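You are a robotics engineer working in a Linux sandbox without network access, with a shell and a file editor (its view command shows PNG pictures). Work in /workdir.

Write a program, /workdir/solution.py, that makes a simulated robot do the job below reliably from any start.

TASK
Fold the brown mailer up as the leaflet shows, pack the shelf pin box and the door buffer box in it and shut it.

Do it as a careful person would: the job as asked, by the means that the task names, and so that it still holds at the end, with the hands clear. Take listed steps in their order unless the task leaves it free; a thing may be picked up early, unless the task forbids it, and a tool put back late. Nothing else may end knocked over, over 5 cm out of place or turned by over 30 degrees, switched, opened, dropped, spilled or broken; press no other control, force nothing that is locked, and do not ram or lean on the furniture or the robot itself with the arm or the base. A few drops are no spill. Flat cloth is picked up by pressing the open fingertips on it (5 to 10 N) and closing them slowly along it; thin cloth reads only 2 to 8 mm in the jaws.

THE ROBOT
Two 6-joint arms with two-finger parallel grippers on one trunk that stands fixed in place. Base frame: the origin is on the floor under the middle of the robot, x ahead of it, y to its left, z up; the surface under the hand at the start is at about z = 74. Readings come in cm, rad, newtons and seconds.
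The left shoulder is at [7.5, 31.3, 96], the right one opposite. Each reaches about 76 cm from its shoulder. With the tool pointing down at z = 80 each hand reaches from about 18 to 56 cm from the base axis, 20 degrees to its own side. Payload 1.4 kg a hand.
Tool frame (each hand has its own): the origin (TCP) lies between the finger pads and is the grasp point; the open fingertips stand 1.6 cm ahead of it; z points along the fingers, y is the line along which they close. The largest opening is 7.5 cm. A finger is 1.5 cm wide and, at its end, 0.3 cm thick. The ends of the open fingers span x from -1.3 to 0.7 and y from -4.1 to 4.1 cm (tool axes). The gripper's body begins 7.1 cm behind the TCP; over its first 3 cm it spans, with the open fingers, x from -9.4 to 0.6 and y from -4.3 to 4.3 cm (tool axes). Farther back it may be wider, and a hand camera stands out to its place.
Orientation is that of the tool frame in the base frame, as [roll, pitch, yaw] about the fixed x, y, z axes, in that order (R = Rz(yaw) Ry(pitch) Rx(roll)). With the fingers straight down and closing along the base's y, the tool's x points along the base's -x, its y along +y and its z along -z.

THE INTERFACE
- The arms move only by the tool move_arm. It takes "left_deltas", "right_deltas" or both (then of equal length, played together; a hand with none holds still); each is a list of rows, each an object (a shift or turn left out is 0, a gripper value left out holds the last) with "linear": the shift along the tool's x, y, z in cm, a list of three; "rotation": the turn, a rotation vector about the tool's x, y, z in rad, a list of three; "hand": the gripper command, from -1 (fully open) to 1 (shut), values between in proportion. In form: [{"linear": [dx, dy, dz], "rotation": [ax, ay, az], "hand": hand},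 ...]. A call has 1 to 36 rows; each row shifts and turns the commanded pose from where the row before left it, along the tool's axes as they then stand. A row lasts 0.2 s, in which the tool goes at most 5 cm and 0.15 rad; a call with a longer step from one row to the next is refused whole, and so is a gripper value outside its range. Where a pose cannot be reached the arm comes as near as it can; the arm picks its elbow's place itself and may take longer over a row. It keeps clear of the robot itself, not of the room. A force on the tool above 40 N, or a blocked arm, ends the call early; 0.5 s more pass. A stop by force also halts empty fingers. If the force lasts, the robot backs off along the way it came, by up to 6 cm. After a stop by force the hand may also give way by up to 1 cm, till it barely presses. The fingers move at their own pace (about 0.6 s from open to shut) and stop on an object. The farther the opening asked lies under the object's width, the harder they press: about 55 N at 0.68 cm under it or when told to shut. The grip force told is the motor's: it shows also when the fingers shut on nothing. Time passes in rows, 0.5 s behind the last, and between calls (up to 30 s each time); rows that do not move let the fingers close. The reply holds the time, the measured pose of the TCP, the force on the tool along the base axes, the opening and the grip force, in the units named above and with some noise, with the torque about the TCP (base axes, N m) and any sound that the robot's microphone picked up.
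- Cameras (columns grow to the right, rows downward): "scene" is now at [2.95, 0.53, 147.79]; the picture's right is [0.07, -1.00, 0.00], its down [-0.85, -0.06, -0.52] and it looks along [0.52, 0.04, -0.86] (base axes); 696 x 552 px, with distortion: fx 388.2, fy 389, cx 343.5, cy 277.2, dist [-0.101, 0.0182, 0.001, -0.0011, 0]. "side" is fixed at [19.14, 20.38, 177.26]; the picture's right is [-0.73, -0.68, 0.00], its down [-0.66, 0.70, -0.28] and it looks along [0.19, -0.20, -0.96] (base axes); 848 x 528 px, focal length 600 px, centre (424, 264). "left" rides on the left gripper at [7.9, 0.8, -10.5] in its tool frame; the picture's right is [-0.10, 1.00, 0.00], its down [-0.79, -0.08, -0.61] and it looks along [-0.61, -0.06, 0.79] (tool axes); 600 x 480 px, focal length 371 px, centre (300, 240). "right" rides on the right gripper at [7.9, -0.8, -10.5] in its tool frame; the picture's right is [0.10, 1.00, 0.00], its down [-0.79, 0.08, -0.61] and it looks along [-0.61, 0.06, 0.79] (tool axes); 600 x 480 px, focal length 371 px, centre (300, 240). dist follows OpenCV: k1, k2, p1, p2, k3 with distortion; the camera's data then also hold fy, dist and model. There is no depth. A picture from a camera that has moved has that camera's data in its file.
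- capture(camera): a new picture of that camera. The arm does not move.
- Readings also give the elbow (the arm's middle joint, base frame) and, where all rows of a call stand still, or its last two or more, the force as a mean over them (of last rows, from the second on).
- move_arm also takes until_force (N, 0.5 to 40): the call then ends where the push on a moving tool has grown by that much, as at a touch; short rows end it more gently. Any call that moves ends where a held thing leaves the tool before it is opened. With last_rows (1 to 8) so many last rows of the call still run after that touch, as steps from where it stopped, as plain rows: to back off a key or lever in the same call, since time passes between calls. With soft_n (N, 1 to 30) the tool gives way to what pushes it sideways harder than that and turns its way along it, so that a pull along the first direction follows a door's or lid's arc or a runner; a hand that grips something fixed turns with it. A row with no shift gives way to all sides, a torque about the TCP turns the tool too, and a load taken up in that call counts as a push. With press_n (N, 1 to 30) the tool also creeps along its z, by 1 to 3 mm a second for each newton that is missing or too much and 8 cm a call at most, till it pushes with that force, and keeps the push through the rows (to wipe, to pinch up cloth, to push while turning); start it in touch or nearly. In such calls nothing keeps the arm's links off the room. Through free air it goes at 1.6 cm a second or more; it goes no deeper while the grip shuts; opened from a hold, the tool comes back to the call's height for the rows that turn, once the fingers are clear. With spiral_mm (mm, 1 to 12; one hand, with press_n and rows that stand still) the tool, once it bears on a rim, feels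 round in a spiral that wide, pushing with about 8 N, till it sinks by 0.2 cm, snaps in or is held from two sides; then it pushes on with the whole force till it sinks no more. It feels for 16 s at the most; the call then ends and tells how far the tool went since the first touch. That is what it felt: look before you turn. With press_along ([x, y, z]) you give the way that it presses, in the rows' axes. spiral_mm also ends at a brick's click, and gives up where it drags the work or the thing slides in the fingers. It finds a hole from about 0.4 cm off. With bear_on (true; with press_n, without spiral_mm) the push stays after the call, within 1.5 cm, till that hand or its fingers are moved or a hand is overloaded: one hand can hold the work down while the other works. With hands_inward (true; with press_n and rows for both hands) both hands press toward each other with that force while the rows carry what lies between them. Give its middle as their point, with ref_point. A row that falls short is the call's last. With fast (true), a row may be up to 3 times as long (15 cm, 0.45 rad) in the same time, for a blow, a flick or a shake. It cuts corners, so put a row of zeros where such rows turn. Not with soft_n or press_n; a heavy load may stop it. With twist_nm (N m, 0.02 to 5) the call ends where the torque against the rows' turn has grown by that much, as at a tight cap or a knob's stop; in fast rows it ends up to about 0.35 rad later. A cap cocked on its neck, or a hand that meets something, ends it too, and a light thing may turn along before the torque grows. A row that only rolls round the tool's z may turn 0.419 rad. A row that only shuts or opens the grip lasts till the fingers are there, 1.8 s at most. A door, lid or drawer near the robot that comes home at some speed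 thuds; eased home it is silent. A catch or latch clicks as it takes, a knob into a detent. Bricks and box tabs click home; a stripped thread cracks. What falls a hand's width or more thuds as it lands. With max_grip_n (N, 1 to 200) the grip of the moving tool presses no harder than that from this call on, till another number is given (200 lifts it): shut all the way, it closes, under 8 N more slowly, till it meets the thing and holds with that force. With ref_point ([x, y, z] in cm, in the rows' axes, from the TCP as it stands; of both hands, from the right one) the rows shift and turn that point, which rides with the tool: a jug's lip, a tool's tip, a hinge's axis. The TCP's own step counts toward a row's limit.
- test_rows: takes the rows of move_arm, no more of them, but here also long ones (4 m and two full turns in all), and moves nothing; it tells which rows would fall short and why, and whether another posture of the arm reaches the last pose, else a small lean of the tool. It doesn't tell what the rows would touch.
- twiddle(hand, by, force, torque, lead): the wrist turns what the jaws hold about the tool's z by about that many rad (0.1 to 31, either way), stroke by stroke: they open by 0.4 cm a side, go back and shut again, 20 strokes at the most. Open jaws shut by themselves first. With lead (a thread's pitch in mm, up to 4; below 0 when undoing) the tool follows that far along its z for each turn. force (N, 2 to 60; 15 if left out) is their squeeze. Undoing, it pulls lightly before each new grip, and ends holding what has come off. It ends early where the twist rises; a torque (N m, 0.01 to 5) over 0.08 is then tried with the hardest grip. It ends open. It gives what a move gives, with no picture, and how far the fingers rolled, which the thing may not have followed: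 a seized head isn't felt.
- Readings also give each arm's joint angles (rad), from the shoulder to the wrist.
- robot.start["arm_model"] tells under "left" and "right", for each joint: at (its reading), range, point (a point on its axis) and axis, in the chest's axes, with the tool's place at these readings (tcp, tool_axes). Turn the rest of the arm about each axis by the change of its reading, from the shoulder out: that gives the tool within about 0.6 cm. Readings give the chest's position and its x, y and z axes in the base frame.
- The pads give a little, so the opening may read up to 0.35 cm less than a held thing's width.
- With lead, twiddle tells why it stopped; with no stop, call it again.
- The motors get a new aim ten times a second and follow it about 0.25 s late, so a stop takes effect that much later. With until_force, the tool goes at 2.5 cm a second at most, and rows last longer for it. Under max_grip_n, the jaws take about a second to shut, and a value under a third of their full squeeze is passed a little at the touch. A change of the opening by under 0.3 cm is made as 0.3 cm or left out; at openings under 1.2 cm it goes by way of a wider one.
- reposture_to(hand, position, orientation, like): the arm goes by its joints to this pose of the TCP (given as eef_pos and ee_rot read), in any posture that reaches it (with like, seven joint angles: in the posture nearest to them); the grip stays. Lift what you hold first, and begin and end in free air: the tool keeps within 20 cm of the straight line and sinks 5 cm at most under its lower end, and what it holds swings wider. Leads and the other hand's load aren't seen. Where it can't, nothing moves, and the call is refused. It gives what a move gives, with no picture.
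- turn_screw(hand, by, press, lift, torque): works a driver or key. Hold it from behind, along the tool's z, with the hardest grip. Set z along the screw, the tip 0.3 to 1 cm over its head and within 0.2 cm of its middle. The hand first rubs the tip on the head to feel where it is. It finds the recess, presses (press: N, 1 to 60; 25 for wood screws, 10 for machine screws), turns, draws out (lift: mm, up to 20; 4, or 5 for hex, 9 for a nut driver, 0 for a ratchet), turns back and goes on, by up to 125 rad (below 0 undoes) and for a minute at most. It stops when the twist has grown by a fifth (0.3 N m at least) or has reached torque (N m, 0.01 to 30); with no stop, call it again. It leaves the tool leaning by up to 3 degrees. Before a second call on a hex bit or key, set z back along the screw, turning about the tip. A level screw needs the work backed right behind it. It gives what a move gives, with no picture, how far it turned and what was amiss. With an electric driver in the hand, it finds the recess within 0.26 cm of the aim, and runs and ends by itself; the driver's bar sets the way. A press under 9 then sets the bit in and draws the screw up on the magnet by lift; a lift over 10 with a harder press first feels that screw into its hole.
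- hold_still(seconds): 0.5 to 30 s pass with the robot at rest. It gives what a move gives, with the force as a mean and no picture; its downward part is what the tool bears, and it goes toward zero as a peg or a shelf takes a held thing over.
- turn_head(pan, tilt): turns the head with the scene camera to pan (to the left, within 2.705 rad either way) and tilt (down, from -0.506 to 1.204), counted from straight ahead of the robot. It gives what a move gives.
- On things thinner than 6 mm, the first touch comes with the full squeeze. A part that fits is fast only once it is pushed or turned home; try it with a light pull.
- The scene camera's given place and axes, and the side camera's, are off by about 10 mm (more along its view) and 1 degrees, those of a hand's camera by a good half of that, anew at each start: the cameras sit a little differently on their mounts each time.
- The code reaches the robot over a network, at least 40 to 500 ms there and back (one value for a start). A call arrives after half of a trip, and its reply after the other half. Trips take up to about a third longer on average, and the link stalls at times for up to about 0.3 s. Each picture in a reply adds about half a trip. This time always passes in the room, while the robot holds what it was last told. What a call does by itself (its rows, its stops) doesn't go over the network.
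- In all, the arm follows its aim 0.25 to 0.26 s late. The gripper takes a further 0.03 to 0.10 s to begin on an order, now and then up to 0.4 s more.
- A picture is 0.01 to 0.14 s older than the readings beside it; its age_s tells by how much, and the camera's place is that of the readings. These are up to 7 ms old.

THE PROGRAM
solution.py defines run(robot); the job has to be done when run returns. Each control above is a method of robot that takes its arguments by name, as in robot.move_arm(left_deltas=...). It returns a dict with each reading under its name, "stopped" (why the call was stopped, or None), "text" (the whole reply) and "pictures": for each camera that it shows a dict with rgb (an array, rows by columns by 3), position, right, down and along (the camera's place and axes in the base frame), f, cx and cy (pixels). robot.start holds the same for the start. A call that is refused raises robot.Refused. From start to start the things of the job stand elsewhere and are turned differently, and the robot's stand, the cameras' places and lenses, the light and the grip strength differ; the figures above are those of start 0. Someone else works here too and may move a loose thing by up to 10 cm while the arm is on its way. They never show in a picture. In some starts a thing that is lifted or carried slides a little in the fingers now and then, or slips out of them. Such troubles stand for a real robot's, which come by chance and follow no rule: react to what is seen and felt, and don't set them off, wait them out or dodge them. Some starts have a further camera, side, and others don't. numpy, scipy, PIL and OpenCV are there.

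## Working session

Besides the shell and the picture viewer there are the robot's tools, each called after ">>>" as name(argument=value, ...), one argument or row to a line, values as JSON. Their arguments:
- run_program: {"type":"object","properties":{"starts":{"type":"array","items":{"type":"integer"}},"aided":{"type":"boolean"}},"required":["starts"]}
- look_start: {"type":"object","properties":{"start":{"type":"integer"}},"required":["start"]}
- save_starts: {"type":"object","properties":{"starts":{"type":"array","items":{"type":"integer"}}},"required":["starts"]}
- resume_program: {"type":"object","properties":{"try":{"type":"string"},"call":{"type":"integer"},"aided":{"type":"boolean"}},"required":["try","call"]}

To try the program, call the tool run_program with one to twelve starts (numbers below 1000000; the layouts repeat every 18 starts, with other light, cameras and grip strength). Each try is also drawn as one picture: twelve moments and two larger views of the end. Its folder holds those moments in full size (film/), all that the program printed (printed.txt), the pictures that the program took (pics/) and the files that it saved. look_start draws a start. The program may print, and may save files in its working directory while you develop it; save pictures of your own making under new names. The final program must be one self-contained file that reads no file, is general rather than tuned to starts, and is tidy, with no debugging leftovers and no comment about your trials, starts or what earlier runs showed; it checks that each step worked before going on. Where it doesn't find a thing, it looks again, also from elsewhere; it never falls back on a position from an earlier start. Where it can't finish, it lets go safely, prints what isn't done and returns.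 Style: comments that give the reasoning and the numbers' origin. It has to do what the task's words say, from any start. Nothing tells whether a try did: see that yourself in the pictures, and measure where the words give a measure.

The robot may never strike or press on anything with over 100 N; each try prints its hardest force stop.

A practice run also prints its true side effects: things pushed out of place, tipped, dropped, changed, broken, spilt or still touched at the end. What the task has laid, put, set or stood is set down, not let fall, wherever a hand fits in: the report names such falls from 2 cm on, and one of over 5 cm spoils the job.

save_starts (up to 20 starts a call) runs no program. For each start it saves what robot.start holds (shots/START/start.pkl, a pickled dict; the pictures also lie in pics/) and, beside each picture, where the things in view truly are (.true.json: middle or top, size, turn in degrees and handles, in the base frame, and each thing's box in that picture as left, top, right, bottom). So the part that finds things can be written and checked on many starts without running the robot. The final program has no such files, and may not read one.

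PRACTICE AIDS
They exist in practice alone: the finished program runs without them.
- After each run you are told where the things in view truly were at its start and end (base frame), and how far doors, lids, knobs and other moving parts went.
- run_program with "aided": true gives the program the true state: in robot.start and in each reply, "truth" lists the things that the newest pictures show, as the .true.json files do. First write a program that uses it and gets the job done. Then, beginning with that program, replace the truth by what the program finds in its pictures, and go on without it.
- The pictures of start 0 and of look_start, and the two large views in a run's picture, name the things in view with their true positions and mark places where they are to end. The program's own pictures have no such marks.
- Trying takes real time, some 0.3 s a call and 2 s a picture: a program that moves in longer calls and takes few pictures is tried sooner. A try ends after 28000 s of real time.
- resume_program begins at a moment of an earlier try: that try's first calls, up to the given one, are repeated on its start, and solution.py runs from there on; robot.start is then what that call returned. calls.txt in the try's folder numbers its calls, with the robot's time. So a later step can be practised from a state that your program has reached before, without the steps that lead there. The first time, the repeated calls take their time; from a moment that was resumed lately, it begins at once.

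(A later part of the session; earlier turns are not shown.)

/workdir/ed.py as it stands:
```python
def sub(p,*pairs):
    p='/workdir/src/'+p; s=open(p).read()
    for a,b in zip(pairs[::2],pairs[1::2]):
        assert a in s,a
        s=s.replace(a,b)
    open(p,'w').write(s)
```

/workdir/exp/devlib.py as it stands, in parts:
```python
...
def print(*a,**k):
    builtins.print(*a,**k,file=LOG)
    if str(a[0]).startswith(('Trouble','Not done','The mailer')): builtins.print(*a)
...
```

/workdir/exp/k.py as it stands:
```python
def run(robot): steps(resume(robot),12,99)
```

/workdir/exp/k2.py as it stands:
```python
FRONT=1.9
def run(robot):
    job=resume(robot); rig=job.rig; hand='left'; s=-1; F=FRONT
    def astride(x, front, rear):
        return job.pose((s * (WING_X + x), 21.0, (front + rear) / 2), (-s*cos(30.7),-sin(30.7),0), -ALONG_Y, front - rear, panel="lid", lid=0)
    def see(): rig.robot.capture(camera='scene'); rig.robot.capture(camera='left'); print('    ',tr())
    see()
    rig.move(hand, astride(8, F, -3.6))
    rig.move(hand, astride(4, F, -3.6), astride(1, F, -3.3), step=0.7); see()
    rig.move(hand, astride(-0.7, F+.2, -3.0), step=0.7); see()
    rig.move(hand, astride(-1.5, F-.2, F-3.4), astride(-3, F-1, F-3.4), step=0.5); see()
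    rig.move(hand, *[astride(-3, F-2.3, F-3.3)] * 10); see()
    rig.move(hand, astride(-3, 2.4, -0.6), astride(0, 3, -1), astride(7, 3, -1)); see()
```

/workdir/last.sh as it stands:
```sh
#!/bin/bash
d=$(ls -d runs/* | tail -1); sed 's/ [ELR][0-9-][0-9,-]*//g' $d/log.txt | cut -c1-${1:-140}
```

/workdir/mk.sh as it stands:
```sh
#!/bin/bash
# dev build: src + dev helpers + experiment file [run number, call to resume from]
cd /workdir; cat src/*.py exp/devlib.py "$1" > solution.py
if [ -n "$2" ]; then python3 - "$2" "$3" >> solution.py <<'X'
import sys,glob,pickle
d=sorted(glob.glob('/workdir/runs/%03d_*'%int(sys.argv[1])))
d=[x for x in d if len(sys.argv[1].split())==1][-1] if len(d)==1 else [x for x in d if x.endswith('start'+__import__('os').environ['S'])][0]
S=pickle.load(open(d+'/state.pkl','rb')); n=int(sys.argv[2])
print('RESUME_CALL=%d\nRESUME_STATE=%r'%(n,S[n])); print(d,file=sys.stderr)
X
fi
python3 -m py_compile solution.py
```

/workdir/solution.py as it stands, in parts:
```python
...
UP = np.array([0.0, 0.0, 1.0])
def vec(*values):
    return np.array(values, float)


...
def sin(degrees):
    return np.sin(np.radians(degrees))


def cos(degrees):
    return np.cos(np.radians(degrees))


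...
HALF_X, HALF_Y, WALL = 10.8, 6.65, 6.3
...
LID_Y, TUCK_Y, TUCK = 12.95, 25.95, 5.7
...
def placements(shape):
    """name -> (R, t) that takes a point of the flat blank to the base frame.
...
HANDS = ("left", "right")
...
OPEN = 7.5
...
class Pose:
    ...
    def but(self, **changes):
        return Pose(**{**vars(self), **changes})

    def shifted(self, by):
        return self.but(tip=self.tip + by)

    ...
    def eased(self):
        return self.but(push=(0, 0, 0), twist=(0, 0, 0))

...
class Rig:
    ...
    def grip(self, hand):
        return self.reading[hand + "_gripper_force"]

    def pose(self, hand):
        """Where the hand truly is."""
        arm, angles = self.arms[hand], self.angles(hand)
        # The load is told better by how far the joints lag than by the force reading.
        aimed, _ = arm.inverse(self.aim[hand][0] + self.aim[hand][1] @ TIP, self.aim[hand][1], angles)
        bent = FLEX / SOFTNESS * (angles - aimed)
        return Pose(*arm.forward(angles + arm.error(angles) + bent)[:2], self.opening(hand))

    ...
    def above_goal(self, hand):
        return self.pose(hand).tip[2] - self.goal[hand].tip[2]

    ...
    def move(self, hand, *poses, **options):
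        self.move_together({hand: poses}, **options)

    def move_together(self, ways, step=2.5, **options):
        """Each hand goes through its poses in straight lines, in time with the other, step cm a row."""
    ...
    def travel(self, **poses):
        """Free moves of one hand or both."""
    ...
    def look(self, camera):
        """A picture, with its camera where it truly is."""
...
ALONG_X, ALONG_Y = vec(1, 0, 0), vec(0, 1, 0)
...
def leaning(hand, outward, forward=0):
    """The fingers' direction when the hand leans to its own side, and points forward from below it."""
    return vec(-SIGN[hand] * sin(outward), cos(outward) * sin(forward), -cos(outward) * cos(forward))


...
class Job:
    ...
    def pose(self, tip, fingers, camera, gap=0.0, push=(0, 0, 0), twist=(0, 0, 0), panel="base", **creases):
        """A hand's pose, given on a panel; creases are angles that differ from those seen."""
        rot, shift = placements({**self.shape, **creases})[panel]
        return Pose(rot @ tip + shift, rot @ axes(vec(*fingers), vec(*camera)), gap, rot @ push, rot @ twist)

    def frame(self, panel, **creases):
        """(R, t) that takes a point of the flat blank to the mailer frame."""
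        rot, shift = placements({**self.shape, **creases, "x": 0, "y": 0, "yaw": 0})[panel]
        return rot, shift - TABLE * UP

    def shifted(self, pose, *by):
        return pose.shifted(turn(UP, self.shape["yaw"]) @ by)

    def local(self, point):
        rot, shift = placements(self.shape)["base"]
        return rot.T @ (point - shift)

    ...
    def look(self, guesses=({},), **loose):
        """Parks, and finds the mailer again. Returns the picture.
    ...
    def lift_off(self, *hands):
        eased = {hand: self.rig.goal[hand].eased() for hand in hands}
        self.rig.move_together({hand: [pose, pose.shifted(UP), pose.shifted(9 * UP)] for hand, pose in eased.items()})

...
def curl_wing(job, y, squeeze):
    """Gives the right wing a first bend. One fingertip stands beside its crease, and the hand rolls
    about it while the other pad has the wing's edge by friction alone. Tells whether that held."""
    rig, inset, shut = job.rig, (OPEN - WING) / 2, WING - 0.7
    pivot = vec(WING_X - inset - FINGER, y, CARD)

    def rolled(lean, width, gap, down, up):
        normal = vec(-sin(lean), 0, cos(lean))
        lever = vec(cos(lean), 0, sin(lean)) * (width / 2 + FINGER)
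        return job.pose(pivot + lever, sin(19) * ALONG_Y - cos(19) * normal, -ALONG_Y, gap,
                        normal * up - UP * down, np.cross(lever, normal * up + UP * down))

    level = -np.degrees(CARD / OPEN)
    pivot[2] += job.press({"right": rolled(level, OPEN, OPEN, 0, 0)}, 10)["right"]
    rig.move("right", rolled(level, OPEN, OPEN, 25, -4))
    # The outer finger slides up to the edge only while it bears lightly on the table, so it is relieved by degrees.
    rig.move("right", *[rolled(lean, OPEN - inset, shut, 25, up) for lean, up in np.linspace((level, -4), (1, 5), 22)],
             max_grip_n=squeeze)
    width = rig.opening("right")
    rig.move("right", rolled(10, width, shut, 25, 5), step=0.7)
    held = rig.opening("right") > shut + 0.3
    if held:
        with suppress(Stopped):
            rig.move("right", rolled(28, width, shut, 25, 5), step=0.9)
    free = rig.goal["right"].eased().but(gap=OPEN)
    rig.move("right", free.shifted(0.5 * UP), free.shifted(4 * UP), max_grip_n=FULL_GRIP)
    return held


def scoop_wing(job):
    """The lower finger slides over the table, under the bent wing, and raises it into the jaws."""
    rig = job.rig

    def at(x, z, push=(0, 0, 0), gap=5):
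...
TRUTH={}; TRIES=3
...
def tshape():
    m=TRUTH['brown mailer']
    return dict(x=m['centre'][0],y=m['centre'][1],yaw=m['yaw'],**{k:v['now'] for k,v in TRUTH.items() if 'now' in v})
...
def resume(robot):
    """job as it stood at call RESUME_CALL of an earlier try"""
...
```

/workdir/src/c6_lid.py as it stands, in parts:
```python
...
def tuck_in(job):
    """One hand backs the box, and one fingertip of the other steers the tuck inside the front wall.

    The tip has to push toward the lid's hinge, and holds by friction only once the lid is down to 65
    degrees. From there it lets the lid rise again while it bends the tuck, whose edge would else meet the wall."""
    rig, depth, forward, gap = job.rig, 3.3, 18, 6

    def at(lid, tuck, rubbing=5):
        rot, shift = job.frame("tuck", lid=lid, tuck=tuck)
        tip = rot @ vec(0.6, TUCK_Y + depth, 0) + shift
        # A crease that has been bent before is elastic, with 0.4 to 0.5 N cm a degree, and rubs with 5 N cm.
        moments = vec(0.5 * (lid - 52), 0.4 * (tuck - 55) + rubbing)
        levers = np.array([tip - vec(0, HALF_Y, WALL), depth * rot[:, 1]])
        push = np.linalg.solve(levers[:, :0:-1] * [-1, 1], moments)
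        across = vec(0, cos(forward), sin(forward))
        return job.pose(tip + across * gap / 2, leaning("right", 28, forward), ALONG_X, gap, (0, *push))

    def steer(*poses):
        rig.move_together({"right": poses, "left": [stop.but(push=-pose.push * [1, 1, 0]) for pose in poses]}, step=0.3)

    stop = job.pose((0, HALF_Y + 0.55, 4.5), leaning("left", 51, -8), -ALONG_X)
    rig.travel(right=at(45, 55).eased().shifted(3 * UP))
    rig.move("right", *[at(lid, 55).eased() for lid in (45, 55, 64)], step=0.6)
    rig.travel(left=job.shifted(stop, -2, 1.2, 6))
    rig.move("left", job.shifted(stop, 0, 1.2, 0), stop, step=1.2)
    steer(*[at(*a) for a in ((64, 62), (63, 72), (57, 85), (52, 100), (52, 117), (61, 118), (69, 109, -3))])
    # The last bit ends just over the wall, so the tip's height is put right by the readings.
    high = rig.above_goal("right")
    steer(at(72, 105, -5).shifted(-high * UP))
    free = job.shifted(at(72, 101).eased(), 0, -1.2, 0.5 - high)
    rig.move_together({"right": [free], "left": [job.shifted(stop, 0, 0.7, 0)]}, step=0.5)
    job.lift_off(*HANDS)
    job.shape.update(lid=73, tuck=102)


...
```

View /workdir/v/lid107b.png

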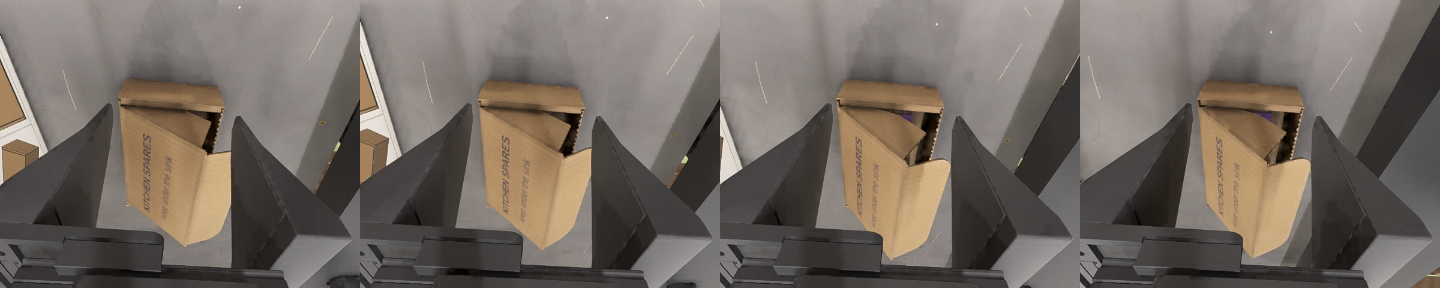

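>>> run_program(
  starts=[200646],
  aided=true,
)

```text
start 200646: the program ran to its end; ended at 1040 s after 410 calls; force stops 0; side effects: none; picture: runs/108_start200646/film.png
truly, at the start (base frame, cm): brown mailer middle [31.7, 6.2, 74.1], turned -125.0 degrees; shelf pin box middle [38.4, 38.9, 74.9], turned 140.0 degrees; brown mailer inside top [32.0, 6.0, 74.3], turned -125.0 degrees; door buffer box middle [43.2, -28.3, 74.9], turned 30.0 degrees; brown mailer left outer wall middle [39.7, 17.7, 74.1], turned to 0.0 degrees (shut 90.0, open 0.0); brown mailer left front ear middle [31.5, 22.8, 74.1], turned to -0.0 degrees (shut 90.0, open 0.0); brown mailer left wall top middle [41.7, 20.5, 74.1], turned to 0.0 degrees (shut 90.0, open 0.0); brown mailer left inner wall middle [43.6, 23.3, 74.1], turned to 0.0 degrees (shut 90.0, open 0.0); brown mailer front wall middle [23.7, 11.8, 74.1], turned to 0.0 degrees (shut 90.0, open 0.0); brown mailer left back ear middle [47.3, 11.7, 74.1], turned to 0.0 degrees (shut 90.0, open 0.0); brown mailer right outer wall middle [23.7, -5.3, 74.1], turned to 0.0 degrees (shut 90.0, open 0.0); brown mailer right wall top middle [21.7, -8.2, 74.1], turned to 0.0 degrees (shut 90.0, open 0.0); brown mailer right back ear middle [31.9, -10.4, 74.1], turned to 0.0 degrees (shut 90.0, open 0.0); brown mailer right inner wall middle [19.7, -11.0, 74.1], turned to 0.0 degrees (shut 90.0, open 0.0); brown mailer back wall middle [39.7, 0.6, 74.1], turned to -0.0 degrees (shut 90.0, open 0.0); brown mailer right front ear middle [16.0, 0.6, 74.1], turned to -0.0 degrees (shut 90.0, open 0.0)
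truly, at the end (base frame, cm): brown mailer middle [42.4, -2.0, 74.1], turned -90.0 degrees; shelf pin box middle [42.7, 2.0, 75.2], turned 179.0 degrees; door buffer box middle [42.8, -6.4, 75.2], turned -1.0 degrees
truly, parts that move: brown mailer left outer wall turns from 90 (shut) to 0 (open) degrees: 0 at the start, 0 to 90.4 on the way, 89.6 at the end; brown mailer left front ear turns from 90 (shut) to 0 (open) degrees: -0 at the start, -24.9 to 160 on the way, 89.6 at the end; brown mailer left wall top turns from 90 (shut) to 0 (open) degrees: 0 at the start, -0.1 to 99.2 on the way, 92.3 at the end; brown mailer left inner wall turns from 90 (shut) to 0 (open) degrees: 0 at the start, 0 to 109.1 on the way, 87.1 at the end; brown mailer front wall turns from 90 (shut) to 0 (open) degrees: 0 at the start, 0 to 145.3 on the way, 89.2 at the end; brown mailer left back ear turns from 90 (shut) to 0 (open) degrees: 0 at the start, -13.8 to 156.2 on the way, 89.6 at the end; brown mailer right outer wall turns from 90 (shut) to 0 (open) degrees: 0 at the start, 0 to 90.4 on the way, 89.6 at the end; brown mailer right wall top turns from 90 (shut) to 0 (open) degrees: 0 at the start, -0.1 to 98.5 on the way, 90.1 at the end
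Trouble while trying to pack the shelf pin box: stopped in row 9 (left hand): the held thing left the tool; the commanded pose is now the measured one
```

```bash
cd /workdir && ./last.sh 175 | sed -n '/STEP shut the lid/,$p' | sed 's/ W9[0-9,]*//'
```

```text
STEP shut the lid #372 t930 T 42.9 -1.9 -97 f90 b91 l2 t55 s[43.4, 2.1, 75.2]173 d[42.8, -6.1, 75.2]-7
#373 park<look l -44.6,-24.1,24.7 e-0.1,0.1,-0.3 F-1,1,-1 g7.50/0.0 r 47.4,-16.6,25.1 e0.3,-0.1,0.1 F-2,-0,-1 g7.50/0.0 | T 42.9 -1.9 -97 f90 b91 l2 t55
  LOOK 42.2 -0.2 -95 f90 b90 l4 t55 | T 42.9 -1.9 -97 f90 b91 l2 t55 W90,91
#375 lower_lid<shut_lid r 0.3,5.4,24.7 e0.3,-0.2,-0.0 F2,-2,-2 g3.38/0.1 | T 42.9 -1.9 -97 f90 b91 l2 t55
#376 lower_lid<shut_lid r -0.0,5.7,20.9 e-0.0,0.0,0.2 F-3,3,4 g3.38/0.0 | T 42.9 -1.9 -97 f90 b91 l4 t64
#378 lower_lid<shut_lid r -0.0,-6.1,7.9 e-0.0,0.2,0.3 F1,1,4 g3.38/0.2 | T 42.9 -1.9 -97 f90 b91 l83 t55
#379 wait 20 | T 42.9 -1.9 -97 f90 b91 l83 t55
#380 lower_lid<shut_lid r -0.0,-3.2,18.0 e-0.0,-0.0,-0.2 F0,-1,-1 g3.38/0.0 | T 42.9 -1.8 -97 f90 b91 l52 t55
#381 park<look r 47.5,-15.8,24.9 e0.2,0.4,-0.1 F2,4,2 g7.50/0.0 | T 42.9 -1.8 -97 f90 b91 l52 t55
  LOOK 42.2 -0.2 -95 f90 b90 l52 t55 | T 42.9 -1.8 -97 f90 b91 l52 t55 W90,91
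#383 inspect<_inspected l -44.5,-23.8,24.7 e-0.1,0.1,-0.3 F-0,1,-1 g7.50/0.1 | T 42.9 -1.8 -97 f90 b91 l52 t55
#384 inspect<_inspected r 17.3,-0.0,20.1 e0.3,-0.0,0.1 F1,-6,-2 g7.50/0.0 | T 42.9 -1.8 -97 f90 b91 l52 t55
  INSPECT lid 53.4(52.2) tuck 56.0(55.0)
#386 tuck_in<shut_lid r 1.0,-2.8,19.0 e0.4,0.2,-0.2 F1,0,-1 g6.01/0.1 | T 42.9 -1.8 -97 f90 b91 l52 t55
#387 tuck_in<shut_lid r 0.8,-5.2,11.7 e0.2,-0.1,0.1 F-0,1,3 g6.01/0.1 | T 42.9 -1.8 -97 f90 b91 l64 t55
#388 tuck_in<shut_lid l -2.3,8.2,10.3 e-0.3,-0.2,-0.2 F-2,-8,-1 g0.00/38.2 | T 42.9 -1.8 -97 f90 b91 l64 t55
#389 tuck_in<shut_lid l -0.2,7.7,4.5 e-0.2,0.5,0.0 F2,9,-0 g0.00/38.4 | T 42.8 -1.8 -96 f90 b91 l64 t56
#390 steer<tuck_in r 1.2,-2.2,8.9 e0.6,0.7,0.2 F1,-2,3 g6.01/1.2 l 0.1,6.8,4.8 e0.1,-0.4,0.3 F-2,-3,2 g0.00/38.8 | T 42.5 -2.2 -90 f90 b91 l62 t122
#391 steer<tuck_in r 1.3,-2.4,8.2 e0.7,0.8,0.3 F4,-5,3 g6.04/2.1 l -0.0,6.9,4.6 e-0.0,-0.3,0.1 F0,4,3 g0.00/38.5 | T 42.5 -2.1 -90 f90 b91 l65 t121
#392 tuck_in<shut_lid r 0.7,-3.9,8.7 e0.1,0.7,0.2 F-2,3,-1 g6.01/0.1 l -0.2,7.9,4.7 e-0.2,0.0,0.2 F-0,-4,1 g0.00/38.5 | T 42.4 -2.0 -90 f90 b91 l68 t103
#393 lift_off<tuck_in l -0.1,7.9,13.3 e-0.1,-0.0,-0.2 F-1,-2,-2 g0.00/39.0 r 0.8,-4.4,17.4 e0.2,0.2,0.0 F1,-1,-3 g6.01/0.1 | T 42.4 -2.0 -90 f90 b91 l68 t103
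#394 park<look l -44.7,-23.7,25.0 e-0.2,0.2,0.0 F-2,1,1 g7.50/0.0 r 47.4,-16.0,24.8 e0.2,0.4,-0.2 F0,-1,-2 g7.50/0.0 | T 42.4 -2.0 -90 f90 b91 l68 t103
  LOOK 41.7 -0.4 -88 f90 b90 l73 t102 | T 42.4 -2.0 -90 f90 b91 l68 t103 W90,91
#396 inspect<_inspected l -47.1,-18.1,25.0 e-0.2,0.2,0.0 F-2,2,2 g7.50/0.0 | T 42.4 -2.0 -90 f90 b91 l68 t103
#397 inspect<_inspected r 17.1,0.2,20.2 e0.1,0.2,0.2 F1,-5,-2 g7.50/0.0 | T 42.4 -2.0 -90 f90 b91 l68 t103
  INSPECT lid 68.5(67.5) tuck 96.5(103.1)
#399 shut_lid<f r 0.3,-4.4,15.0 e0.3,0.1,0.1 F1,-0,1 g0.00/35.7 | T 42.4 -2.0 -90 f90 b91 l68 t103
#400 shut_lid<f r 0.4,-4.9,6.4 e0.4,-0.4,-0.5 F2,-4,4 g0.00/35.7 | T 42.4 -2.0 -90 f89 b91 l91 t89
#401 lift_off<shut_lid r 0.2,-4.5,15.5 e0.2,-0.0,-0.4 F0,1,-2 g0.00/35.8 | T 42.4 -2.0 -90 f89 b91 l91 t89
#402 wait 5 | T 42.4 -2.0 -90 f89 b91 l91 t89
#403 park<look r 45.2,-20.6,24.7 e0.2,0.4,-0.3 F1,2,2 g7.44/0.0 | T 42.4 -2.0 -90 f89 b91 l91 t89
  LOOK 41.7 -0.4 -88 f90 b90 l90 t90 | T 42.4 -2.0 -90 f89 b91 l91 t89 W90,91
#405 inspect<_inspected l -47.2,-18.0,25.0 e-0.2,0.2,0.0 F-2,2,2 g7.50/0.0 | T 42.4 -2.0 -90 f89 b91 l91 t89
#406 inspect<_inspected r 17.1,-0.2,19.8 e0.1,-0.2,-0.2 F3,-5,-2 g7.44/0.1 | T 42.4 -2.0 -90 f89 b91 l91 t89
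  INSPECT lid 88.5(90.9) tuck 90.0(88.7)
#408 park<look r 45.3,-20.9,24.7 e0.4,0.3,-0.3 F2,2,2 g7.44/0.1 | T 42.4 -2.0 -90 f89 b91 l91 t89
  LOOK 41.7 -0.4 -88 f90 b90 l89 t90 | T 42.4 -2.0 -90 f89 b91 l91 t89 W90,91
#410 wait 0.5 | T 42.4 -2.0 -90 f89 b91 l91 t89
END [] #410 t1040 T 42.4 -2.0 -90 f89 b91 l91 t89 s[42.7, 2.0, 75.2]179 d[42.8, -6.4, 75.2]-1
```

```bash
cd /workdir && cat > t_tuck.py <<'X'
import glob,re,sys
for f in sorted(sum((glob.glob('runs/%s_*/log.txt'%a) for a in sys.argv[1:]),[])):
    L=[l for l in open(f) if re.search(r'^#\d+ (tuck_in|steer)<',l)]
    if not L: continue
    def g(l):
        m=re.search(r'\| T (\S+) (\S+) (\S+) .*? l(\d+) t(\d+)',l); e=re.search(r' r \S+ e(\S+) F\S+ g\S+/(\S+)',l)
        return m,e
    out=f[5:8]+f[14:-8].rjust(7); y0=None
    for i,l in enumerate(L):
        m,e=g(l)
        if not m or not e: continue
        if y0 is None: y0=int(m[3]); continue
        out+=' |%s,%s'%(m[4],m[5])+(' e%s g%s'%(e[1],e[2]) if 'steer' in l else '')
    P=[re.search(r' e\S+,(\S+) ',l)[1] for l in open(f) if re.search(r'^#\d+ shut_lid<f',l)]
    print(out,'yaw%+d'%(int(m[3])-y0),'z',P[-1:] and P[-1])
X
python3 t_tuck.py 094 106 108 093; grep -n "TUCK\b\|TUCK_Y\|LID_Y\|^WALL\|HALF_Y" src/a_geom.py | head -6
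```

```text
093    632 |62,55 |63,121 |64,103 yaw+6 z -0.0
093    633 |63,55 |64,124 |65,103 yaw+4 z -0.3
093    636 |63,55 |68,115 |69,103 yaw+4 z -0.3
093    637 |65,54 |76,108 |76,100 yaw+5 z -0.4
093    638 |65,56 |70,117 |70,103 yaw+6 z -0.6
093    639 |65,55 |73,112 |73,102 yaw+5 z -0.4
093    640 |64,55 |69,116 |69,103 yaw+8 z -0.5
093    641 |64,55 |73,110 |73,102 yaw+7 z -0.5
093    642 |63,55 |69,117 |70,103 yaw+4 z -0.5
093    644 |66,55 |73,115 |74,101 yaw+4 z -0.3
093    645 |64,55 |67,117 |68,103 yaw+5 z -0.3
093    646 |64,54 |72,110 |73,102 yaw+7 z -0.6
094    632 |64,55 |70,115 e0.8,-0.0,0.1 g0.7 |74,109 e0.8,-0.0,0.1 g1.4 |75,101 yaw+5 z -0.4
094    633 |62,55 |66,121 e0.7,0.1,0.2 g1.5 |70,115 e0.6,-0.0,0.1 g1.3 |70,102 yaw+5 z -0.4
094    637 |65,55 |74,111 e0.7,-0.3,-0.3 g2.0 |76,106 e0.7,-0.1,-0.3 g1.6 |76,100 yaw+5 z -0.3
094    638 |64,55 |71,112 e1.0,0.0,-0.2 g2.1 |73,106 e0.9,0.0,-0.1 g1.6 |74,101 yaw+6 z -0.6
094    702 |63,54 |62,122 e0.8,0.4,-0.0 g1.0 |65,120 e0.8,0.5,0.2 g1.7 |67,103 yaw+5 z -0.5
094    703 |66,54 |74,114 e0.4,-0.1,-0.6 g1.9 |75,106 e0.4,-0.2,-0.9 g1.9 |74,101 yaw+5 z -0.5
094    708 |63,54 |68,116 e1.1,0.0,0.1 g1.5 |72,110 e1.2,-0.1,0.1 g1.7 |72,102 yaw+6 z -0.3
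094    709 |64,55 |65,119 e0.4,0.5,0.3 g1.5 |70,116 e0.5,0.4,0.3 g2.6 |70,102 yaw+6 z -0.4
094    712 |63,55 |63,120 e1.0,0.5,0.2 g1.4 |67,116 e0.9,0.4,0.3 g2.9 |68,103 yaw+7 z -0.5
094    715 |64,54 |72,113 e0.8,0.0,-0.2 g2.0 |74,108 e0.8,0.2,-0.2 g1.0 |74,102 yaw+6 z -0.5
094    717 |64,55 |72,115 e1.2,-0.1,-0.3 g1.4 |73,109 e1.1,-0.1,-0.3 g1.8 |74,101 yaw+4 z -0.6
094    719 |62,54 |66,121 e0.7,0.2,0.4 g1.3 |71,115 e0.5,0.1,0.4 g1.3 |70,103 yaw+6 z -0.5
106 720499 |65,54 |70,115 e0.4,0.0,-0.1 g1.1 |72,108 e0.4,-0.1,-0.2 g1.2 |72,102 yaw+6 z -0.4
106    721 |65,54 |72,113 e0.6,0.1,-0.4 g1.6 |74,106 e0.7,0.1,-0.6 g0.9 |74,101 yaw+4 z -0.4
106    726 |64,54 |69,118 e0.1,0.4,0.4 g1.2 |74,110 e0.2,0.2,0.3 g1.5 |74,101 yaw+4 z -0.3
106    729 |64,55 |70,115 e0.8,0.5,0.0 g0.7 |73,110 e0.8,0.3,-0.1 g1.2 |73,102 yaw+6 z -0.4
106    731 |64,55 |71,117 e0.6,0.2,-0.1 g1.9 |73,110 e0.6,0.2,-0.1 g0.9 |73,102 yaw+4 z -0.6
106    735 |63,54 |69,114 e0.4,-0.1,-0.0 g1.3 |72,107 e0.5,-0.1,-0.1 g1.3 |73,102 yaw+5 z -0.4
108 200646 |64,55 |62,122 e0.6,0.7,0.2 g1.2 |65,121 e0.7,0.8,0.3 g2.1 |68,103 yaw+7 z -0.5
74:HALF_X, HALF_Y, WALL = 10.8, 6.65, 6.3
77:LID_Y, TUCK_Y, TUCK = 12.95, 25.95, 5.7
87:        "base": (None, None, None, both([(HALF_X, -HALF_Y), (HALF_X, HALF_Y)])),
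88:        "front": ("base", (0, -HALF_Y), (-1, 0, 0), both([(EAR_X, -LID_Y), (EAR_X, -HALF_Y)])),
89:        "back": ("base", (0, HALF_Y), (1, 0, 0), both([(EAR_X, HALF_Y), (EAR_X, LID_Y)])),
90:        "lid": ("back", (0, LID_Y), (1, 0, 0), both([(WING_X, LID_Y), (WING_X, TUCK_Y)])),
```

```bash
cd /workdir && python3 - <<'X'
from ed import sub
sub('c6_lid.py',
'''    rig, depth, forward, gap = job.rig, 3.3, 18, 6

    def at(lid, tuck, rubbing=5):
''','''    rig, depth, gap = job.rig, 3.3, 6

    def at(lid, tuck, rubbing=5, forward=18):
''',
'''    stop = job.pose((0, HALF_Y + 0.55, 4.5), leaning("left", 51, -8), -ALONG_X)
''','''    # The leaning fingers touch the box 1.5 cm short of their tip, in line with the push.
    stop = job.pose((1.5, HALF_Y + 0.55, 4.5), leaning("left", 51, -8), -ALONG_X)
''',
'''    steer(*[at(*a) for a in ((64, 62), (63, 72), (57, 85), (52, 100), (52, 117), (61, 118), (69, 109, -3))])
    # The last bit ends just over the wall, so the tip's height is put right by the readings.
    high = rig.above_goal("right")
    steer(at(72, 105, -5).shifted(-high * UP))
    free = job.shifted(at(72, 101).eased(), 0, -1.2, 0.5 - high)
    rig.move_together({"right": [free], "left": [job.shifted(stop, 0, 0.7, 0)]}, step=0.5)
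    job.lift_off(*HANDS)
    job.shape.update(lid=73, tuck=102)
''','''    with suppress(Stopped):
        steer(*[at(*a) for a in ((64, 62), (63, 72), (57, 85), (52, 100), (52, 117), (61, 118), (69, 109, -3))])
        # The tip ends just over the wall, so its height is put right by the readings. It may have slid down
        # the tuck, so the hand then rolls about it, and the other finger presses the lid till the tuck is well in.
        high = rig.above_goal("right")
        steer(*[at(72, 105, -5, forward).shifted(-high * UP) for forward in (18, 5)])
    free = job.shifted(rig.goal["right"].eased().but(gap=OPEN), 0, 0, 0.5)
    rig.move_together({"right": [free] * 3, "left": [job.shifted(stop, 0, 0.7, 0)] * 3}, step=0.5)
    job.lift_off(*HANDS)
    job.shape.update(lid=80, tuck=97)
''')
X
echo 'def run(robot): steps(resume(robot),15,99)' > exp/k.py && ./mk.sh exp/k.py 108 381 && grep -c "^RESUME_CALL=381" solution.py
```

```text
1/workdir/runs/108_start200646
```

>>> resume_program(
  try="108_start200646",
  call=381,
  aided=true,
)

```text
start 200646: the program ran to its end; ended at 1170 s after 70 calls; force stops 0; side effects: none; picture: runs/109_start200646/film.png
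truly, at the start (base frame, cm): brown mailer middle [31.7, 6.2, 74.1], turned -125.0 degrees; shelf pin box middle [38.4, 38.9, 74.9], turned 140.0 degrees; brown mailer inside top [32.0, 6.0, 74.3], turned -125.0 degrees; door buffer box middle [43.2, -28.3, 74.9], turned 30.0 degrees; brown mailer left outer wall middle [39.7, 17.7, 74.1], turned to 0.0 degrees (shut 90.0, open 0.0); brown mailer left front ear middle [31.5, 22.8, 74.1], turned to -0.0 degrees (shut 90.0, open 0.0); brown mailer left wall top middle [41.7, 20.5, 74.1], turned to 0.0 degrees (shut 90.0, open 0.0); brown mailer left inner wall middle [43.6, 23.3, 74.1], turned to 0.0 degrees (shut 90.0, open 0.0); brown mailer front wall middle [23.7, 11.8, 74.1], turned to 0.0 degrees (shut 90.0, open 0.0); brown mailer left back ear middle [47.3, 11.7, 74.1], turned to 0.0 degrees (shut 90.0, open 0.0); brown mailer right outer wall middle [23.7, -5.3, 74.1], turned to 0.0 degrees (shut 90.0, open 0.0); brown mailer right wall top middle [21.7, -8.2, 74.1], turned to 0.0 degrees (shut 90.0, open 0.0); brown mailer right back ear middle [31.9, -10.4, 74.1], turned to 0.0 degrees (shut 90.0, open 0.0); brown mailer right inner wall middle [19.7, -11.0, 74.1], turned to 0.0 degrees (shut 90.0, open 0.0); brown mailer back wall middle [39.7, 0.6, 74.1], turned to -0.0 degrees (shut 90.0, open 0.0); brown mailer right front ear middle [16.0, 0.6, 74.1], turned to -0.0 degrees (shut 90.0, open 0.0)
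truly, at the end (base frame, cm): brown mailer middle [39.3, -5.3, 74.1], turned -69.0 degrees; shelf pin box middle [40.5, -0.5, 75.2], turned -161.0 degrees; brown mailer inside top [39.7, -5.1, 74.3], turned -69.0 degrees; door buffer box middle [43.7, -8.9, 75.2], turned 21.0 degrees; brown mailer right front ear middle [39.7, -16.4, 77.2], turned to 89.6 degrees (shut 90.0, open 0.0); brown mailer right lid wing middle [43.4, -14.1, 83.9], turned to 90.7 degrees (shut 90.0, open 0.0); brown mailer right wall top middle [43.2, -15.1, 80.5], turned to 89.9 degrees (shut 90.0, open 0.0); brown mailer tuck flap middle [35.5, -6.8, 88.8], turned to 80.9 degrees (shut 90.0, open 0.0); brown mailer right outer wall middle [43.3, -15.4, 77.3], turned to 89.6 degrees (shut 90.0, open 0.0)
truly, parts that move: brown mailer left outer wall turns from 90 (shut) to 0 (open) degrees: 0 at the start, 0 to 90.4 on the way, 89.6 at the end; brown mailer left front ear turns from 90 (shut) to 0 (open) degrees: -0 at the start, -24.9 to 160 on the way, 89.6 at the end; brown mailer left wall top turns from 90 (shut) to 0 (open) degrees: 0 at the start, -0.1 to 99.2 on the way, 90.9 at the end; brown mailer left inner wall turns from 90 (shut) to 0 (open) degrees: 0 at the start, 0 to 109.1 on the way, 88.4 at the end; brown mailer front wall turns from 90 (shut) to 0 (open) degrees: 0 at the start, 0 to 145.3 on the way, 89.1 at the end; brown mailer left back ear turns from 90 (shut) to 0 (open) degrees: 0 at the start, -13.8 to 156.2 on the way, 89.6 at the end; brown mailer right outer wall turns from 90 (shut) to 0 (open) degrees: 0 at the start, 0 to 90.4 on the way, 89.6 at the end; brown mailer right wall top turns from 90 (shut) to 0 (open) degrees: 0 at the start, -0.1 to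 98.5 on the way, 89.9 at the end
Trouble while trying to shut the lid: the tuck didn't get inside the front wall
Trouble while trying to shut the lid: the tuck didn't get inside the front wall
Trouble while trying to shut the lid: the tuck didn't get inside the front wall
```

```bash
cd /workdir && ./last.sh 175 | grep -E "tuck_in|INSPECT|END|TEXT|Trouble" | sed 's/ W9[0-9,]*//'
```

```text
  INSPECT lid 53.3(52.2) tuck 55.8(55.0)
#387 tuck_in<shut_lid r 1.0,-2.8,19.1 e0.4,0.2,-0.1 F-4,4,2 g6.01/0.1 | T 42.9 -1.8 -97 f90 b91 l52 t55
#388 tuck_in<shut_lid r 0.7,-5.2,11.8 e0.1,-0.1,0.2 F0,0,3 g6.01/0.1 | T 42.9 -1.8 -97 f90 b91 l63 t55
#389 tuck_in<shut_lid l -0.9,8.1,10.3 e-0.4,-0.3,-0.2 F-1,-7,-0 g0.00/38.8 | T 42.9 -1.8 -97 f90 b91 l63 t55
#390 tuck_in<shut_lid l 1.4,7.6,4.6 e-0.1,0.4,0.1 F1,9,0 g0.00/38.7 | T 42.8 -1.8 -96 f90 b91 l63 t56
#391 steer<tuck_in r 1.0,-1.7,9.2 e0.4,1.2,0.5 F3,-4,3 g6.01/0.7 l 1.7,6.3,4.8 e0.2,-0.9,0.3 F-2,-3,0 g0.00/38.8 | T 41.7 -2.1 -91 f90 b91 l50 t130
#392 steer<tuck_in r 0.5,-0.3,8.4 e-0.1,2.7,1.4 F4,-6,12 g6.14/8.1 l 1.6,6.7,4.8 e0.1,-0.5,0.3 F1,6,1 g0.00/38.8 | T 41.7 -2.1 -91 f90 b90 l55 t141 tilt2
#393 tuck_in<shut_lid r 0.2,-1.4,8.0 e-0.4,1.7,0.5 F-2,3,1 g7.50/0.4 l 1.5,7.9,4.8 e0.0,0.0,0.3 F-2,-7,1 g0.00/38.8 | T 41.5 -1.9 -92 f90 b91 l56 t132
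#394 lift_off<tuck_in l 1.4,7.9,13.3 e-0.1,-0.0,-0.2 F0,-3,-0 g0.00/38.5 r 0.8,-2.9,16.4 e0.2,0.1,-0.1 F0,-1,-2 g7.50/0.0 | T 41.9 -2.2 -92 f90 b90 l42 t82
  INSPECT lid 24.1(41.7) tuck 50.3(81.7)
Trouble while trying to shut the lid: the tuck didn't get inside the front wall
  INSPECT lid 53.3(52.1) tuck 73.8(73.6)
#415 tuck_in<shut_lid r 0.7,-2.5,19.0 e0.1,0.4,-0.2 F-3,4,2 g6.04/0.1 | T 41.9 -2.2 -92 f90 b91 l52 t74
#416 tuck_in<shut_lid r 0.6,-5.1,11.6 e0.0,0.0,0.0 F-2,3,1 g6.04/0.0 | T 41.9 -2.2 -92 f90 b91 l56 t75
#417 tuck_in<shut_lid l -0.8,8.2,10.4 e-0.3,-0.2,-0.1 F-2,-7,0 g0.00/42.5 | T 41.9 -2.2 -92 f90 b91 l56 t75
#418 tuck_in<shut_lid l 1.4,7.5,4.6 e-0.1,0.3,0.1 F2,7,-1 g0.00/42.3 | T 41.7 -2.2 -92 f90 b91 l56 t78
#419 steer<tuck_in r 1.0,-1.4,9.2 e0.4,1.5,0.4 F3,-4,2 g5.98/1.2 l 1.6,5.6,4.6 e0.1,-1.6,0.1 F-2,-4,1 g0.00/42.6 | T 40.1 -2.5 -86 f90 b90 l45 t130
#420 steer<tuck_in r 0.4,1.7,9.0 e-0.2,4.7,2.0 F4,-6,16 g6.01/3.9 l 1.4,8.3,4.5 e-0.1,1.1,-0.0 F-1,7,-2 g0.00/41.5 | T 40.6 -2.5 -85 f90 b89 l68 t131 tilt26
#421 tuck_in<shut_lid r 0.1,-0.8,8.4 e-0.5,2.2,0.8 F1,0,6 g7.50/2.1 l 1.4,8.0,4.6 e-0.1,0.1,0.1 F-1,-6,1 g0.00/42.5 | T 40.1 -2.4 -85 f89 b89 l48 t131
#422 lift_off<tuck_in l 1.3,7.9,12.9 e-0.2,-0.0,-0.6 F-0,-3,-2 g0.00/42.2 r 1.0,-3.0,16.0 e0.4,0.1,-0.6 F0,-0,-3 g7.47/0.2 | T 39.2 -2.8 -86 f89 b90 l32 t79 tilt6
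  INSPECT lid 42.2(42.4) tuck 79.7(78.9)
Trouble while trying to shut the lid: the tuck didn't get inside the front wall
  INSPECT lid 42.2(42.4) tuck 79.7(78.9)
#436 tuck_in<shut_lid r 0.9,-2.8,18.9 e0.3,0.1,-0.2 F-1,4,0 g5.95/0.1 | T 40.9 -3.8 -78 f89 b90 l42 t79
#437 tuck_in<shut_lid r 0.7,-4.8,11.6 e0.1,0.3,0.0 F-1,0,2 g5.95/0.0 | T 40.9 -3.8 -78 f89 b90 l56 t79
#438 tuck_in<shut_lid l -0.9,8.3,10.6 e-0.4,-0.1,0.1 F-3,-5,-1 g0.00/36.0 | T 40.9 -3.8 -78 f89 b90 l56 t79
#439 tuck_in<shut_lid l 1.3,7.6,4.4 e-0.2,0.4,-0.1 F3,6,-2 g0.00/35.5 | T 40.8 -3.8 -78 f89 b90 l56 t80
#440 steer<tuck_in r 1.1,-1.2,9.3 e0.5,1.7,0.6 F-1,-1,4 g5.98/0.9 l 1.5,5.6,4.4 e-0.0,-1.6,-0.1 F1,3,2 g0.00/35.7 | T 39.4 -4.5 -73 f90 b90 l44 t130
#441 steer<tuck_in r 0.7,2.0,9.0 e0.1,5.0,2.2 F4,-6,18 g6.01/2.1 l 1.4,8.4,4.4 e-0.1,1.2,-0.1 F-3,5,-1 g0.00/36.3 | T 39.8 -4.5 -71 f90 b88 l69 t130 tilt27
#442 tuck_in<shut_lid r 0.7,1.2,8.9 e0.1,4.2,1.6 F1,1,12 g7.50/0.0 l 1.4,8.4,4.5 e-0.1,0.5,-0.0 F-3,-3,1 g0.00/35.6 | T 39.6 -4.6 -71 f87 b85 l68 t114 tilt23
#443 lift_off<tuck_in l 1.4,8.1,13.2 e-0.1,0.2,-0.3 F-1,-2,-3 g0.00/35.4 r 1.0,-3.0,15.6 e0.4,0.0,-0.7 F0,0,-2 g7.50/0.1 | T 38.5 -5.0 -72 f89 b89 l31 t81 tilt3
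  INSPECT lid 24.7(41.9) tuck 55.3(80.9)
Trouble while trying to shut the lid: the tuck didn't get inside the front wall
END ['shut the lid'] #451 t1170 T 39.3 -5.3 -69 f89 b89 l42 t81 s[40.5, -0.5, 75.2]-161 d[43.7, -8.9, 75.2]21
```

```bash
cd /workdir && cat > exp/tk.py <<'X'
def show(job,tag):
    rig=job.rig; T=tshape(); p=rig.pose('right'); R=placements(job.shape)['base'][0]
    if 'B0' not in TRUTH: TRUTH['B0']=dict(p=vec(T['x'],T['y'],0),yaw=T['yaw'])
    mv=R.T@(vec(T['x'],T['y'],0)-TRUTH['B0']['p'])
    a,b=sorted((job.local(p.tip+k*p.rot[:,1]*p.gap/2)-mv for k in(1,-1)),key=lambda v:v[1])
    L,U=T['lid'],T['tuck']; C=vec(6.65-13*sin(L),6.3+13*cos(L)); u=vec(-sin(L+U),cos(L+U)); n=vec(u[1],-u[0])
    off=(b[1]-6.65)*cos(L)+(b[2]-6.3)*sin(L)
    f=lambda v:','.join('%.1f'%x for x in v)
    print('W',tag,'T %.0f,%.0f'%(L,U),'tip',f(a[1:]),'d %.1f n %.1f rear %.1f'%((a[1:]-C)@u,(a[1:]-C)@n,off),'box',f(mv[:2]),'%.0f'%(T['yaw']-TRUTH['B0']['yaw']),
          'eR',f((R.T@(p.tip-rig.goal['right'].tip))[1:]),'ff',f((R.T@rig.goal['right'].push)[1:]),'yL %.1f'%job.tip('left')[1],'g%.1f'%rig.grip('right'),'tilt',TRUTH['brown mailer'].get('tilt',0))
X
cat > exp/k.py <<'X'
def run(robot):
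    job=resume(robot); job.look(); rig, depth, gap = job.rig, 3.3, 6
    def at(lid, tuck, rubbing=5, forward=18):
        rot, shift = job.frame("tuck", lid=lid, tuck=tuck)
        tip = rot @ vec(0.6, TUCK_Y + depth, 0) + shift
        moments = vec(0.5 * (lid - 52), 0.4 * (tuck - 55) + rubbing)
        levers = np.array([tip - vec(0, HALF_Y, WALL), depth * rot[:, 1]])
        push = np.linalg.solve(levers[:, :0:-1] * [-1, 1], moments)
        across = vec(0, cos(forward), sin(forward))
        return job.pose(tip + across * gap / 2, leaning("right", 28, forward), ALONG_X, gap, (0, *push))
    def steer(*poses):
        rig.move_together({"right": poses, "left": [stop.but(push=-pose.push * [1, 1, 0]) for pose in poses]}, step=0.3)
    stop = job.pose((1.5, HALF_Y + 0.55, 4.5), leaning("left", 51, -8), -ALONG_X)
    rig.travel(right=at(45, 55).eased().shifted(3 * UP)); show(job,'above')
    rig.move("right", *[at(lid, 55).eased() for lid in (45, 55, 64)], step=0.6); show(job,'64')
    rig.travel(left=job.shifted(stop, -2, 1.2, 6))
    rig.move("left", job.shifted(stop, 0, 1.2, 0), stop, step=1.2); show(job,'stop')
    for a in ((64, 62), (63, 72), (57, 85), (52, 100), (52, 108),(52, 117), (56,118),(61, 118), (65,114,1),(69, 109, -3),(72,105,-5)):
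        steer(at(*a)); show(job,a)
X
cat exp/tk.py exp/k.py > exp/k2.py; ./mk.sh exp/k2.py 108 381 && grep -c "^RESUME_CALL=381" solution.py
```

```text
1
/workdir/runs/108_start200646
```

>>> resume_program(
  try="108_start200646",
  call=381,
  aided=true,
)

```text
start 200646: the program ran to its end; ended at 1005 s after 16 calls; force stops 0; side effects: spares lid is still touched; spares flap is still touched; spares back is still touched; picture: runs/110_start200646/film.png
truly, at the start (base frame, cm): brown mailer middle [31.7, 6.2, 74.1], turned -125.0 degrees; shelf pin box middle [38.4, 38.9, 74.9], turned 140.0 degrees; brown mailer inside top [32.0, 6.0, 74.3], turned -125.0 degrees; door buffer box middle [43.2, -28.3, 74.9], turned 30.0 degrees; brown mailer left outer wall middle [39.7, 17.7, 74.1], turned to 0.0 degrees (shut 90.0, open 0.0); brown mailer left front ear middle [31.5, 22.8, 74.1], turned to -0.0 degrees (shut 90.0, open 0.0); brown mailer left wall top middle [41.7, 20.5, 74.1], turned to 0.0 degrees (shut 90.0, open 0.0); brown mailer left inner wall middle [43.6, 23.3, 74.1], turned to 0.0 degrees (shut 90.0, open 0.0); brown mailer front wall middle [23.7, 11.8, 74.1], turned to 0.0 degrees (shut 90.0, open 0.0); brown mailer left back ear middle [47.3, 11.7, 74.1], turned to 0.0 degrees (shut 90.0, open 0.0); brown mailer right outer wall middle [23.7, -5.3, 74.1], turned to 0.0 degrees (shut 90.0, open 0.0); brown mailer right wall top middle [21.7, -8.2, 74.1], turned to 0.0 degrees (shut 90.0, open 0.0); brown mailer right back ear middle [31.9, -10.4, 74.1], turned to 0.0 degrees (shut 90.0, open 0.0); brown mailer right inner wall middle [19.7, -11.0, 74.1], turned to 0.0 degrees (shut 90.0, open 0.0);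 brown mailer back wall middle [39.7, 0.6, 74.1], turned to -0.0 degrees (shut 90.0, open 0.0); brown mailer right front ear middle [16.0, 0.6, 74.1], turned to -0.0 degrees (shut 90.0, open 0.0)
truly, at the end (base frame, cm): brown mailer middle [41.2, -1.9, 74.4], turned -91.0 degrees; shelf pin box middle [41.8, 2.1, 75.5], turned 177.0 degrees; door buffer box middle [41.7, -6.4, 75.4], turned -2.0 degrees; brown mailer back wall middle [48.0, -2.1, 77.3], turned to 90.1 degrees (shut 90.0, open 0.0); brown mailer lid middle [43.5, -2.0, 85.0], turned to 47.1 degrees (shut 90.0, open 0.0); brown mailer tuck flap middle [38.6, -1.9, 86.8], turned to 128.8 degrees (shut 90.0, open 0.0); brown mailer right lid wing middle [41.5, -11.6, 83.5], turned to 90.9 degrees (shut 90.0, open 0.0); brown mailer front wall middle [34.7, -1.8, 77.8], turned to 89.9 degrees (shut 90.0, open 0.0); brown mailer right wall top middle [41.2, -12.5, 80.7], turned to 90.1 degrees (shut 90.0, open 0.0); brown mailer left lid wing middle [41.9, 7.7, 83.5], turned to 90.3 degrees (shut 90.0, open 0.0); brown mailer right inner wall middle [41.1, -12.1, 77.6], turned to 89.3 degrees (shut 90.0, open 0.0); brown mailer right outer wall middle [41.1, -12.8, 77.6], turned to 89.6 degrees (shut 90.0, open 0.0); brown mailer left wall top middle [41.7, 8.6, 80.7], turned to 92.3 degrees (shut 90.0, open 0.0); brown mailer left inner wall middle [41.6, 8.2, 77.6], turned to 87.1 degrees (shut 90.0, open 0.0); brown mailer left outer wall middle [41.6, 8.9, 77.6], turned to 89.6 degrees (shut 90.0, open 0.0); brown mailer left front ear middle [37.9, 8.7, 77.6], turned to 89.6 degrees (shut 90.0, open 0.0)
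truly, parts that move: brown mailer left outer wall turns from 90 (shut) to 0 (open) degrees: 0 at the start, 0 to 89.6 on the way, 89.6 at the end; brown mailer left front ear turns from 90 (shut) to 0 (open) degrees: -0 at the start, -0 to 89.6 on the way, 89.6 at the end; brown mailer left wall top turns from 90 (shut) to 0 (open) degrees: 0 at the start, 0 to 92.3 on the way, 92.3 at the end; brown mailer left inner wall turns from 90 (shut) to 0 (open) degrees: 0 at the start, 0 to 87.1 on the way, 87.1 at the end; brown mailer front wall turns from 90 (shut) to 0 (open) degrees: 0 at the start, 0 to 89.9 on the way, 89.9 at the end; brown mailer left back ear turns from 90 (shut) to 0 (open) degrees: 0 at the start, 0 to 0 on the way, 0 at the end; brown mailer right outer wall turns from 90 (shut) to 0 (open) degrees: 0 at the start, 0 to 89.6 on the way, 89.6 at the end; brown mailer right wall top turns from 90 (shut) to 0 (open) degrees: 0 at the start, 0 to 90.1 on the way, 90.1 at the end
```

```bash
cd /workdir && grep -hE "^W |TEXT" $(ls -d runs/* | tail -1)/log.txt
```

```text
W above T 52,55 tip -5.8,18.4 d 0.9 n 4.6 rear 6.8 box 0.0,0.0 0 eR -0.0,0.2 ff 0.0,0.0 yL -23.8 g0.1 tilt 0
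W 64 T 63,55 tip -8.0,10.9 d 3.2 n 0.4 rear 1.8 box 0.0,0.0 0 eR 0.0,0.2 ff 0.0,0.0 yL -23.8 g0.0 tilt 0
W stop T 63,56 tip -7.9,10.9 d 3.1 n 0.4 rear 1.8 box 0.0,-0.1 1 eR 0.0,0.2 ff 0.0,0.0 yL 7.7 g0.2 tilt 0
W (64, 62) T 65,62 tip -7.6,10.4 d 2.8 n 0.3 rear 1.7 box 0.0,-0.2 1 eR 0.0,0.1 ff 2.5,-1.1 yL 7.5 g1.0 tilt 0
W (63, 72) T 65,72 tip -7.2,10.1 d 2.7 n 0.3 rear 1.5 box 0.1,-0.3 2 eR -0.1,-0.1 ff 3.7,-1.4 yL 7.3 g1.4 tilt 0
W (57, 85) T 59,88 tip -6.2,11.0 d 2.7 n 0.3 rear 1.8 box 0.1,-0.4 2 eR -0.2,-0.1 ff 5.0,-2.0 yL 7.2 g1.5 tilt 0
W (52, 100) T 55,106 tip -5.1,11.4 d 2.6 n 0.3 rear 2.2 box 0.1,-0.4 3 eR -0.2,-0.2 ff 6.4,-2.8 yL 7.2 g2.5 tilt 0
W (52, 108) T 55,114 tip -4.8,11.4 d 2.5 n 0.3 rear 2.3 box 0.1,-0.4 3 eR -0.3,-0.1 ff 7.3,-3.2 yL 7.2 g2.0 tilt 0
W (52, 117) T 55,128 tip -4.2,11.1 d 2.7 n 0.4 rear 2.4 box 0.2,-0.4 4 eR -0.2,-0.2 ff 8.5,-3.8 yL 7.0 g2.4 tilt 0
W (56, 118) T 49,137 tip -3.1,10.6 d 4.2 n 0.3 rear 2.1 box 0.4,-0.8 6 eR 0.8,0.2 ff 8.8,-3.4 yL 6.6 g0.8 tilt 0
W (61, 118) T 47,140 tip -2.5,9.9 d 5.3 n 0.2 rear 1.8 box 0.5,-1.0 6 eR 1.4,0.6 ff 9.1,-2.9 yL 6.3 g1.3 tilt 0
W (65, 114, 1) T 42,134 tip -2.2,9.1 d 6.9 n -0.3 rear 0.9 box 0.4,-1.5 6 eR 1.6,0.6 ff 7.4,-2.0 yL 5.8 g1.0 tilt 0
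W (69, 109, -3) T 43,129 tip -2.5,8.3 d 7.6 n -0.8 rear 0.2 box 0.2,-1.7 6 eR 1.5,0.6 ff 5.6,-1.4 yL 5.7 g1.3 tilt 0
W (72, 105, -5) T 47,129 tip -2.3,8.1 d 7.0 n -1.1 rear 0.8 box 0.2,-1.7 6 eR 2.0,1.2 ff 4.5,-1.1 yL 6.2 g2.7 tilt 2
```

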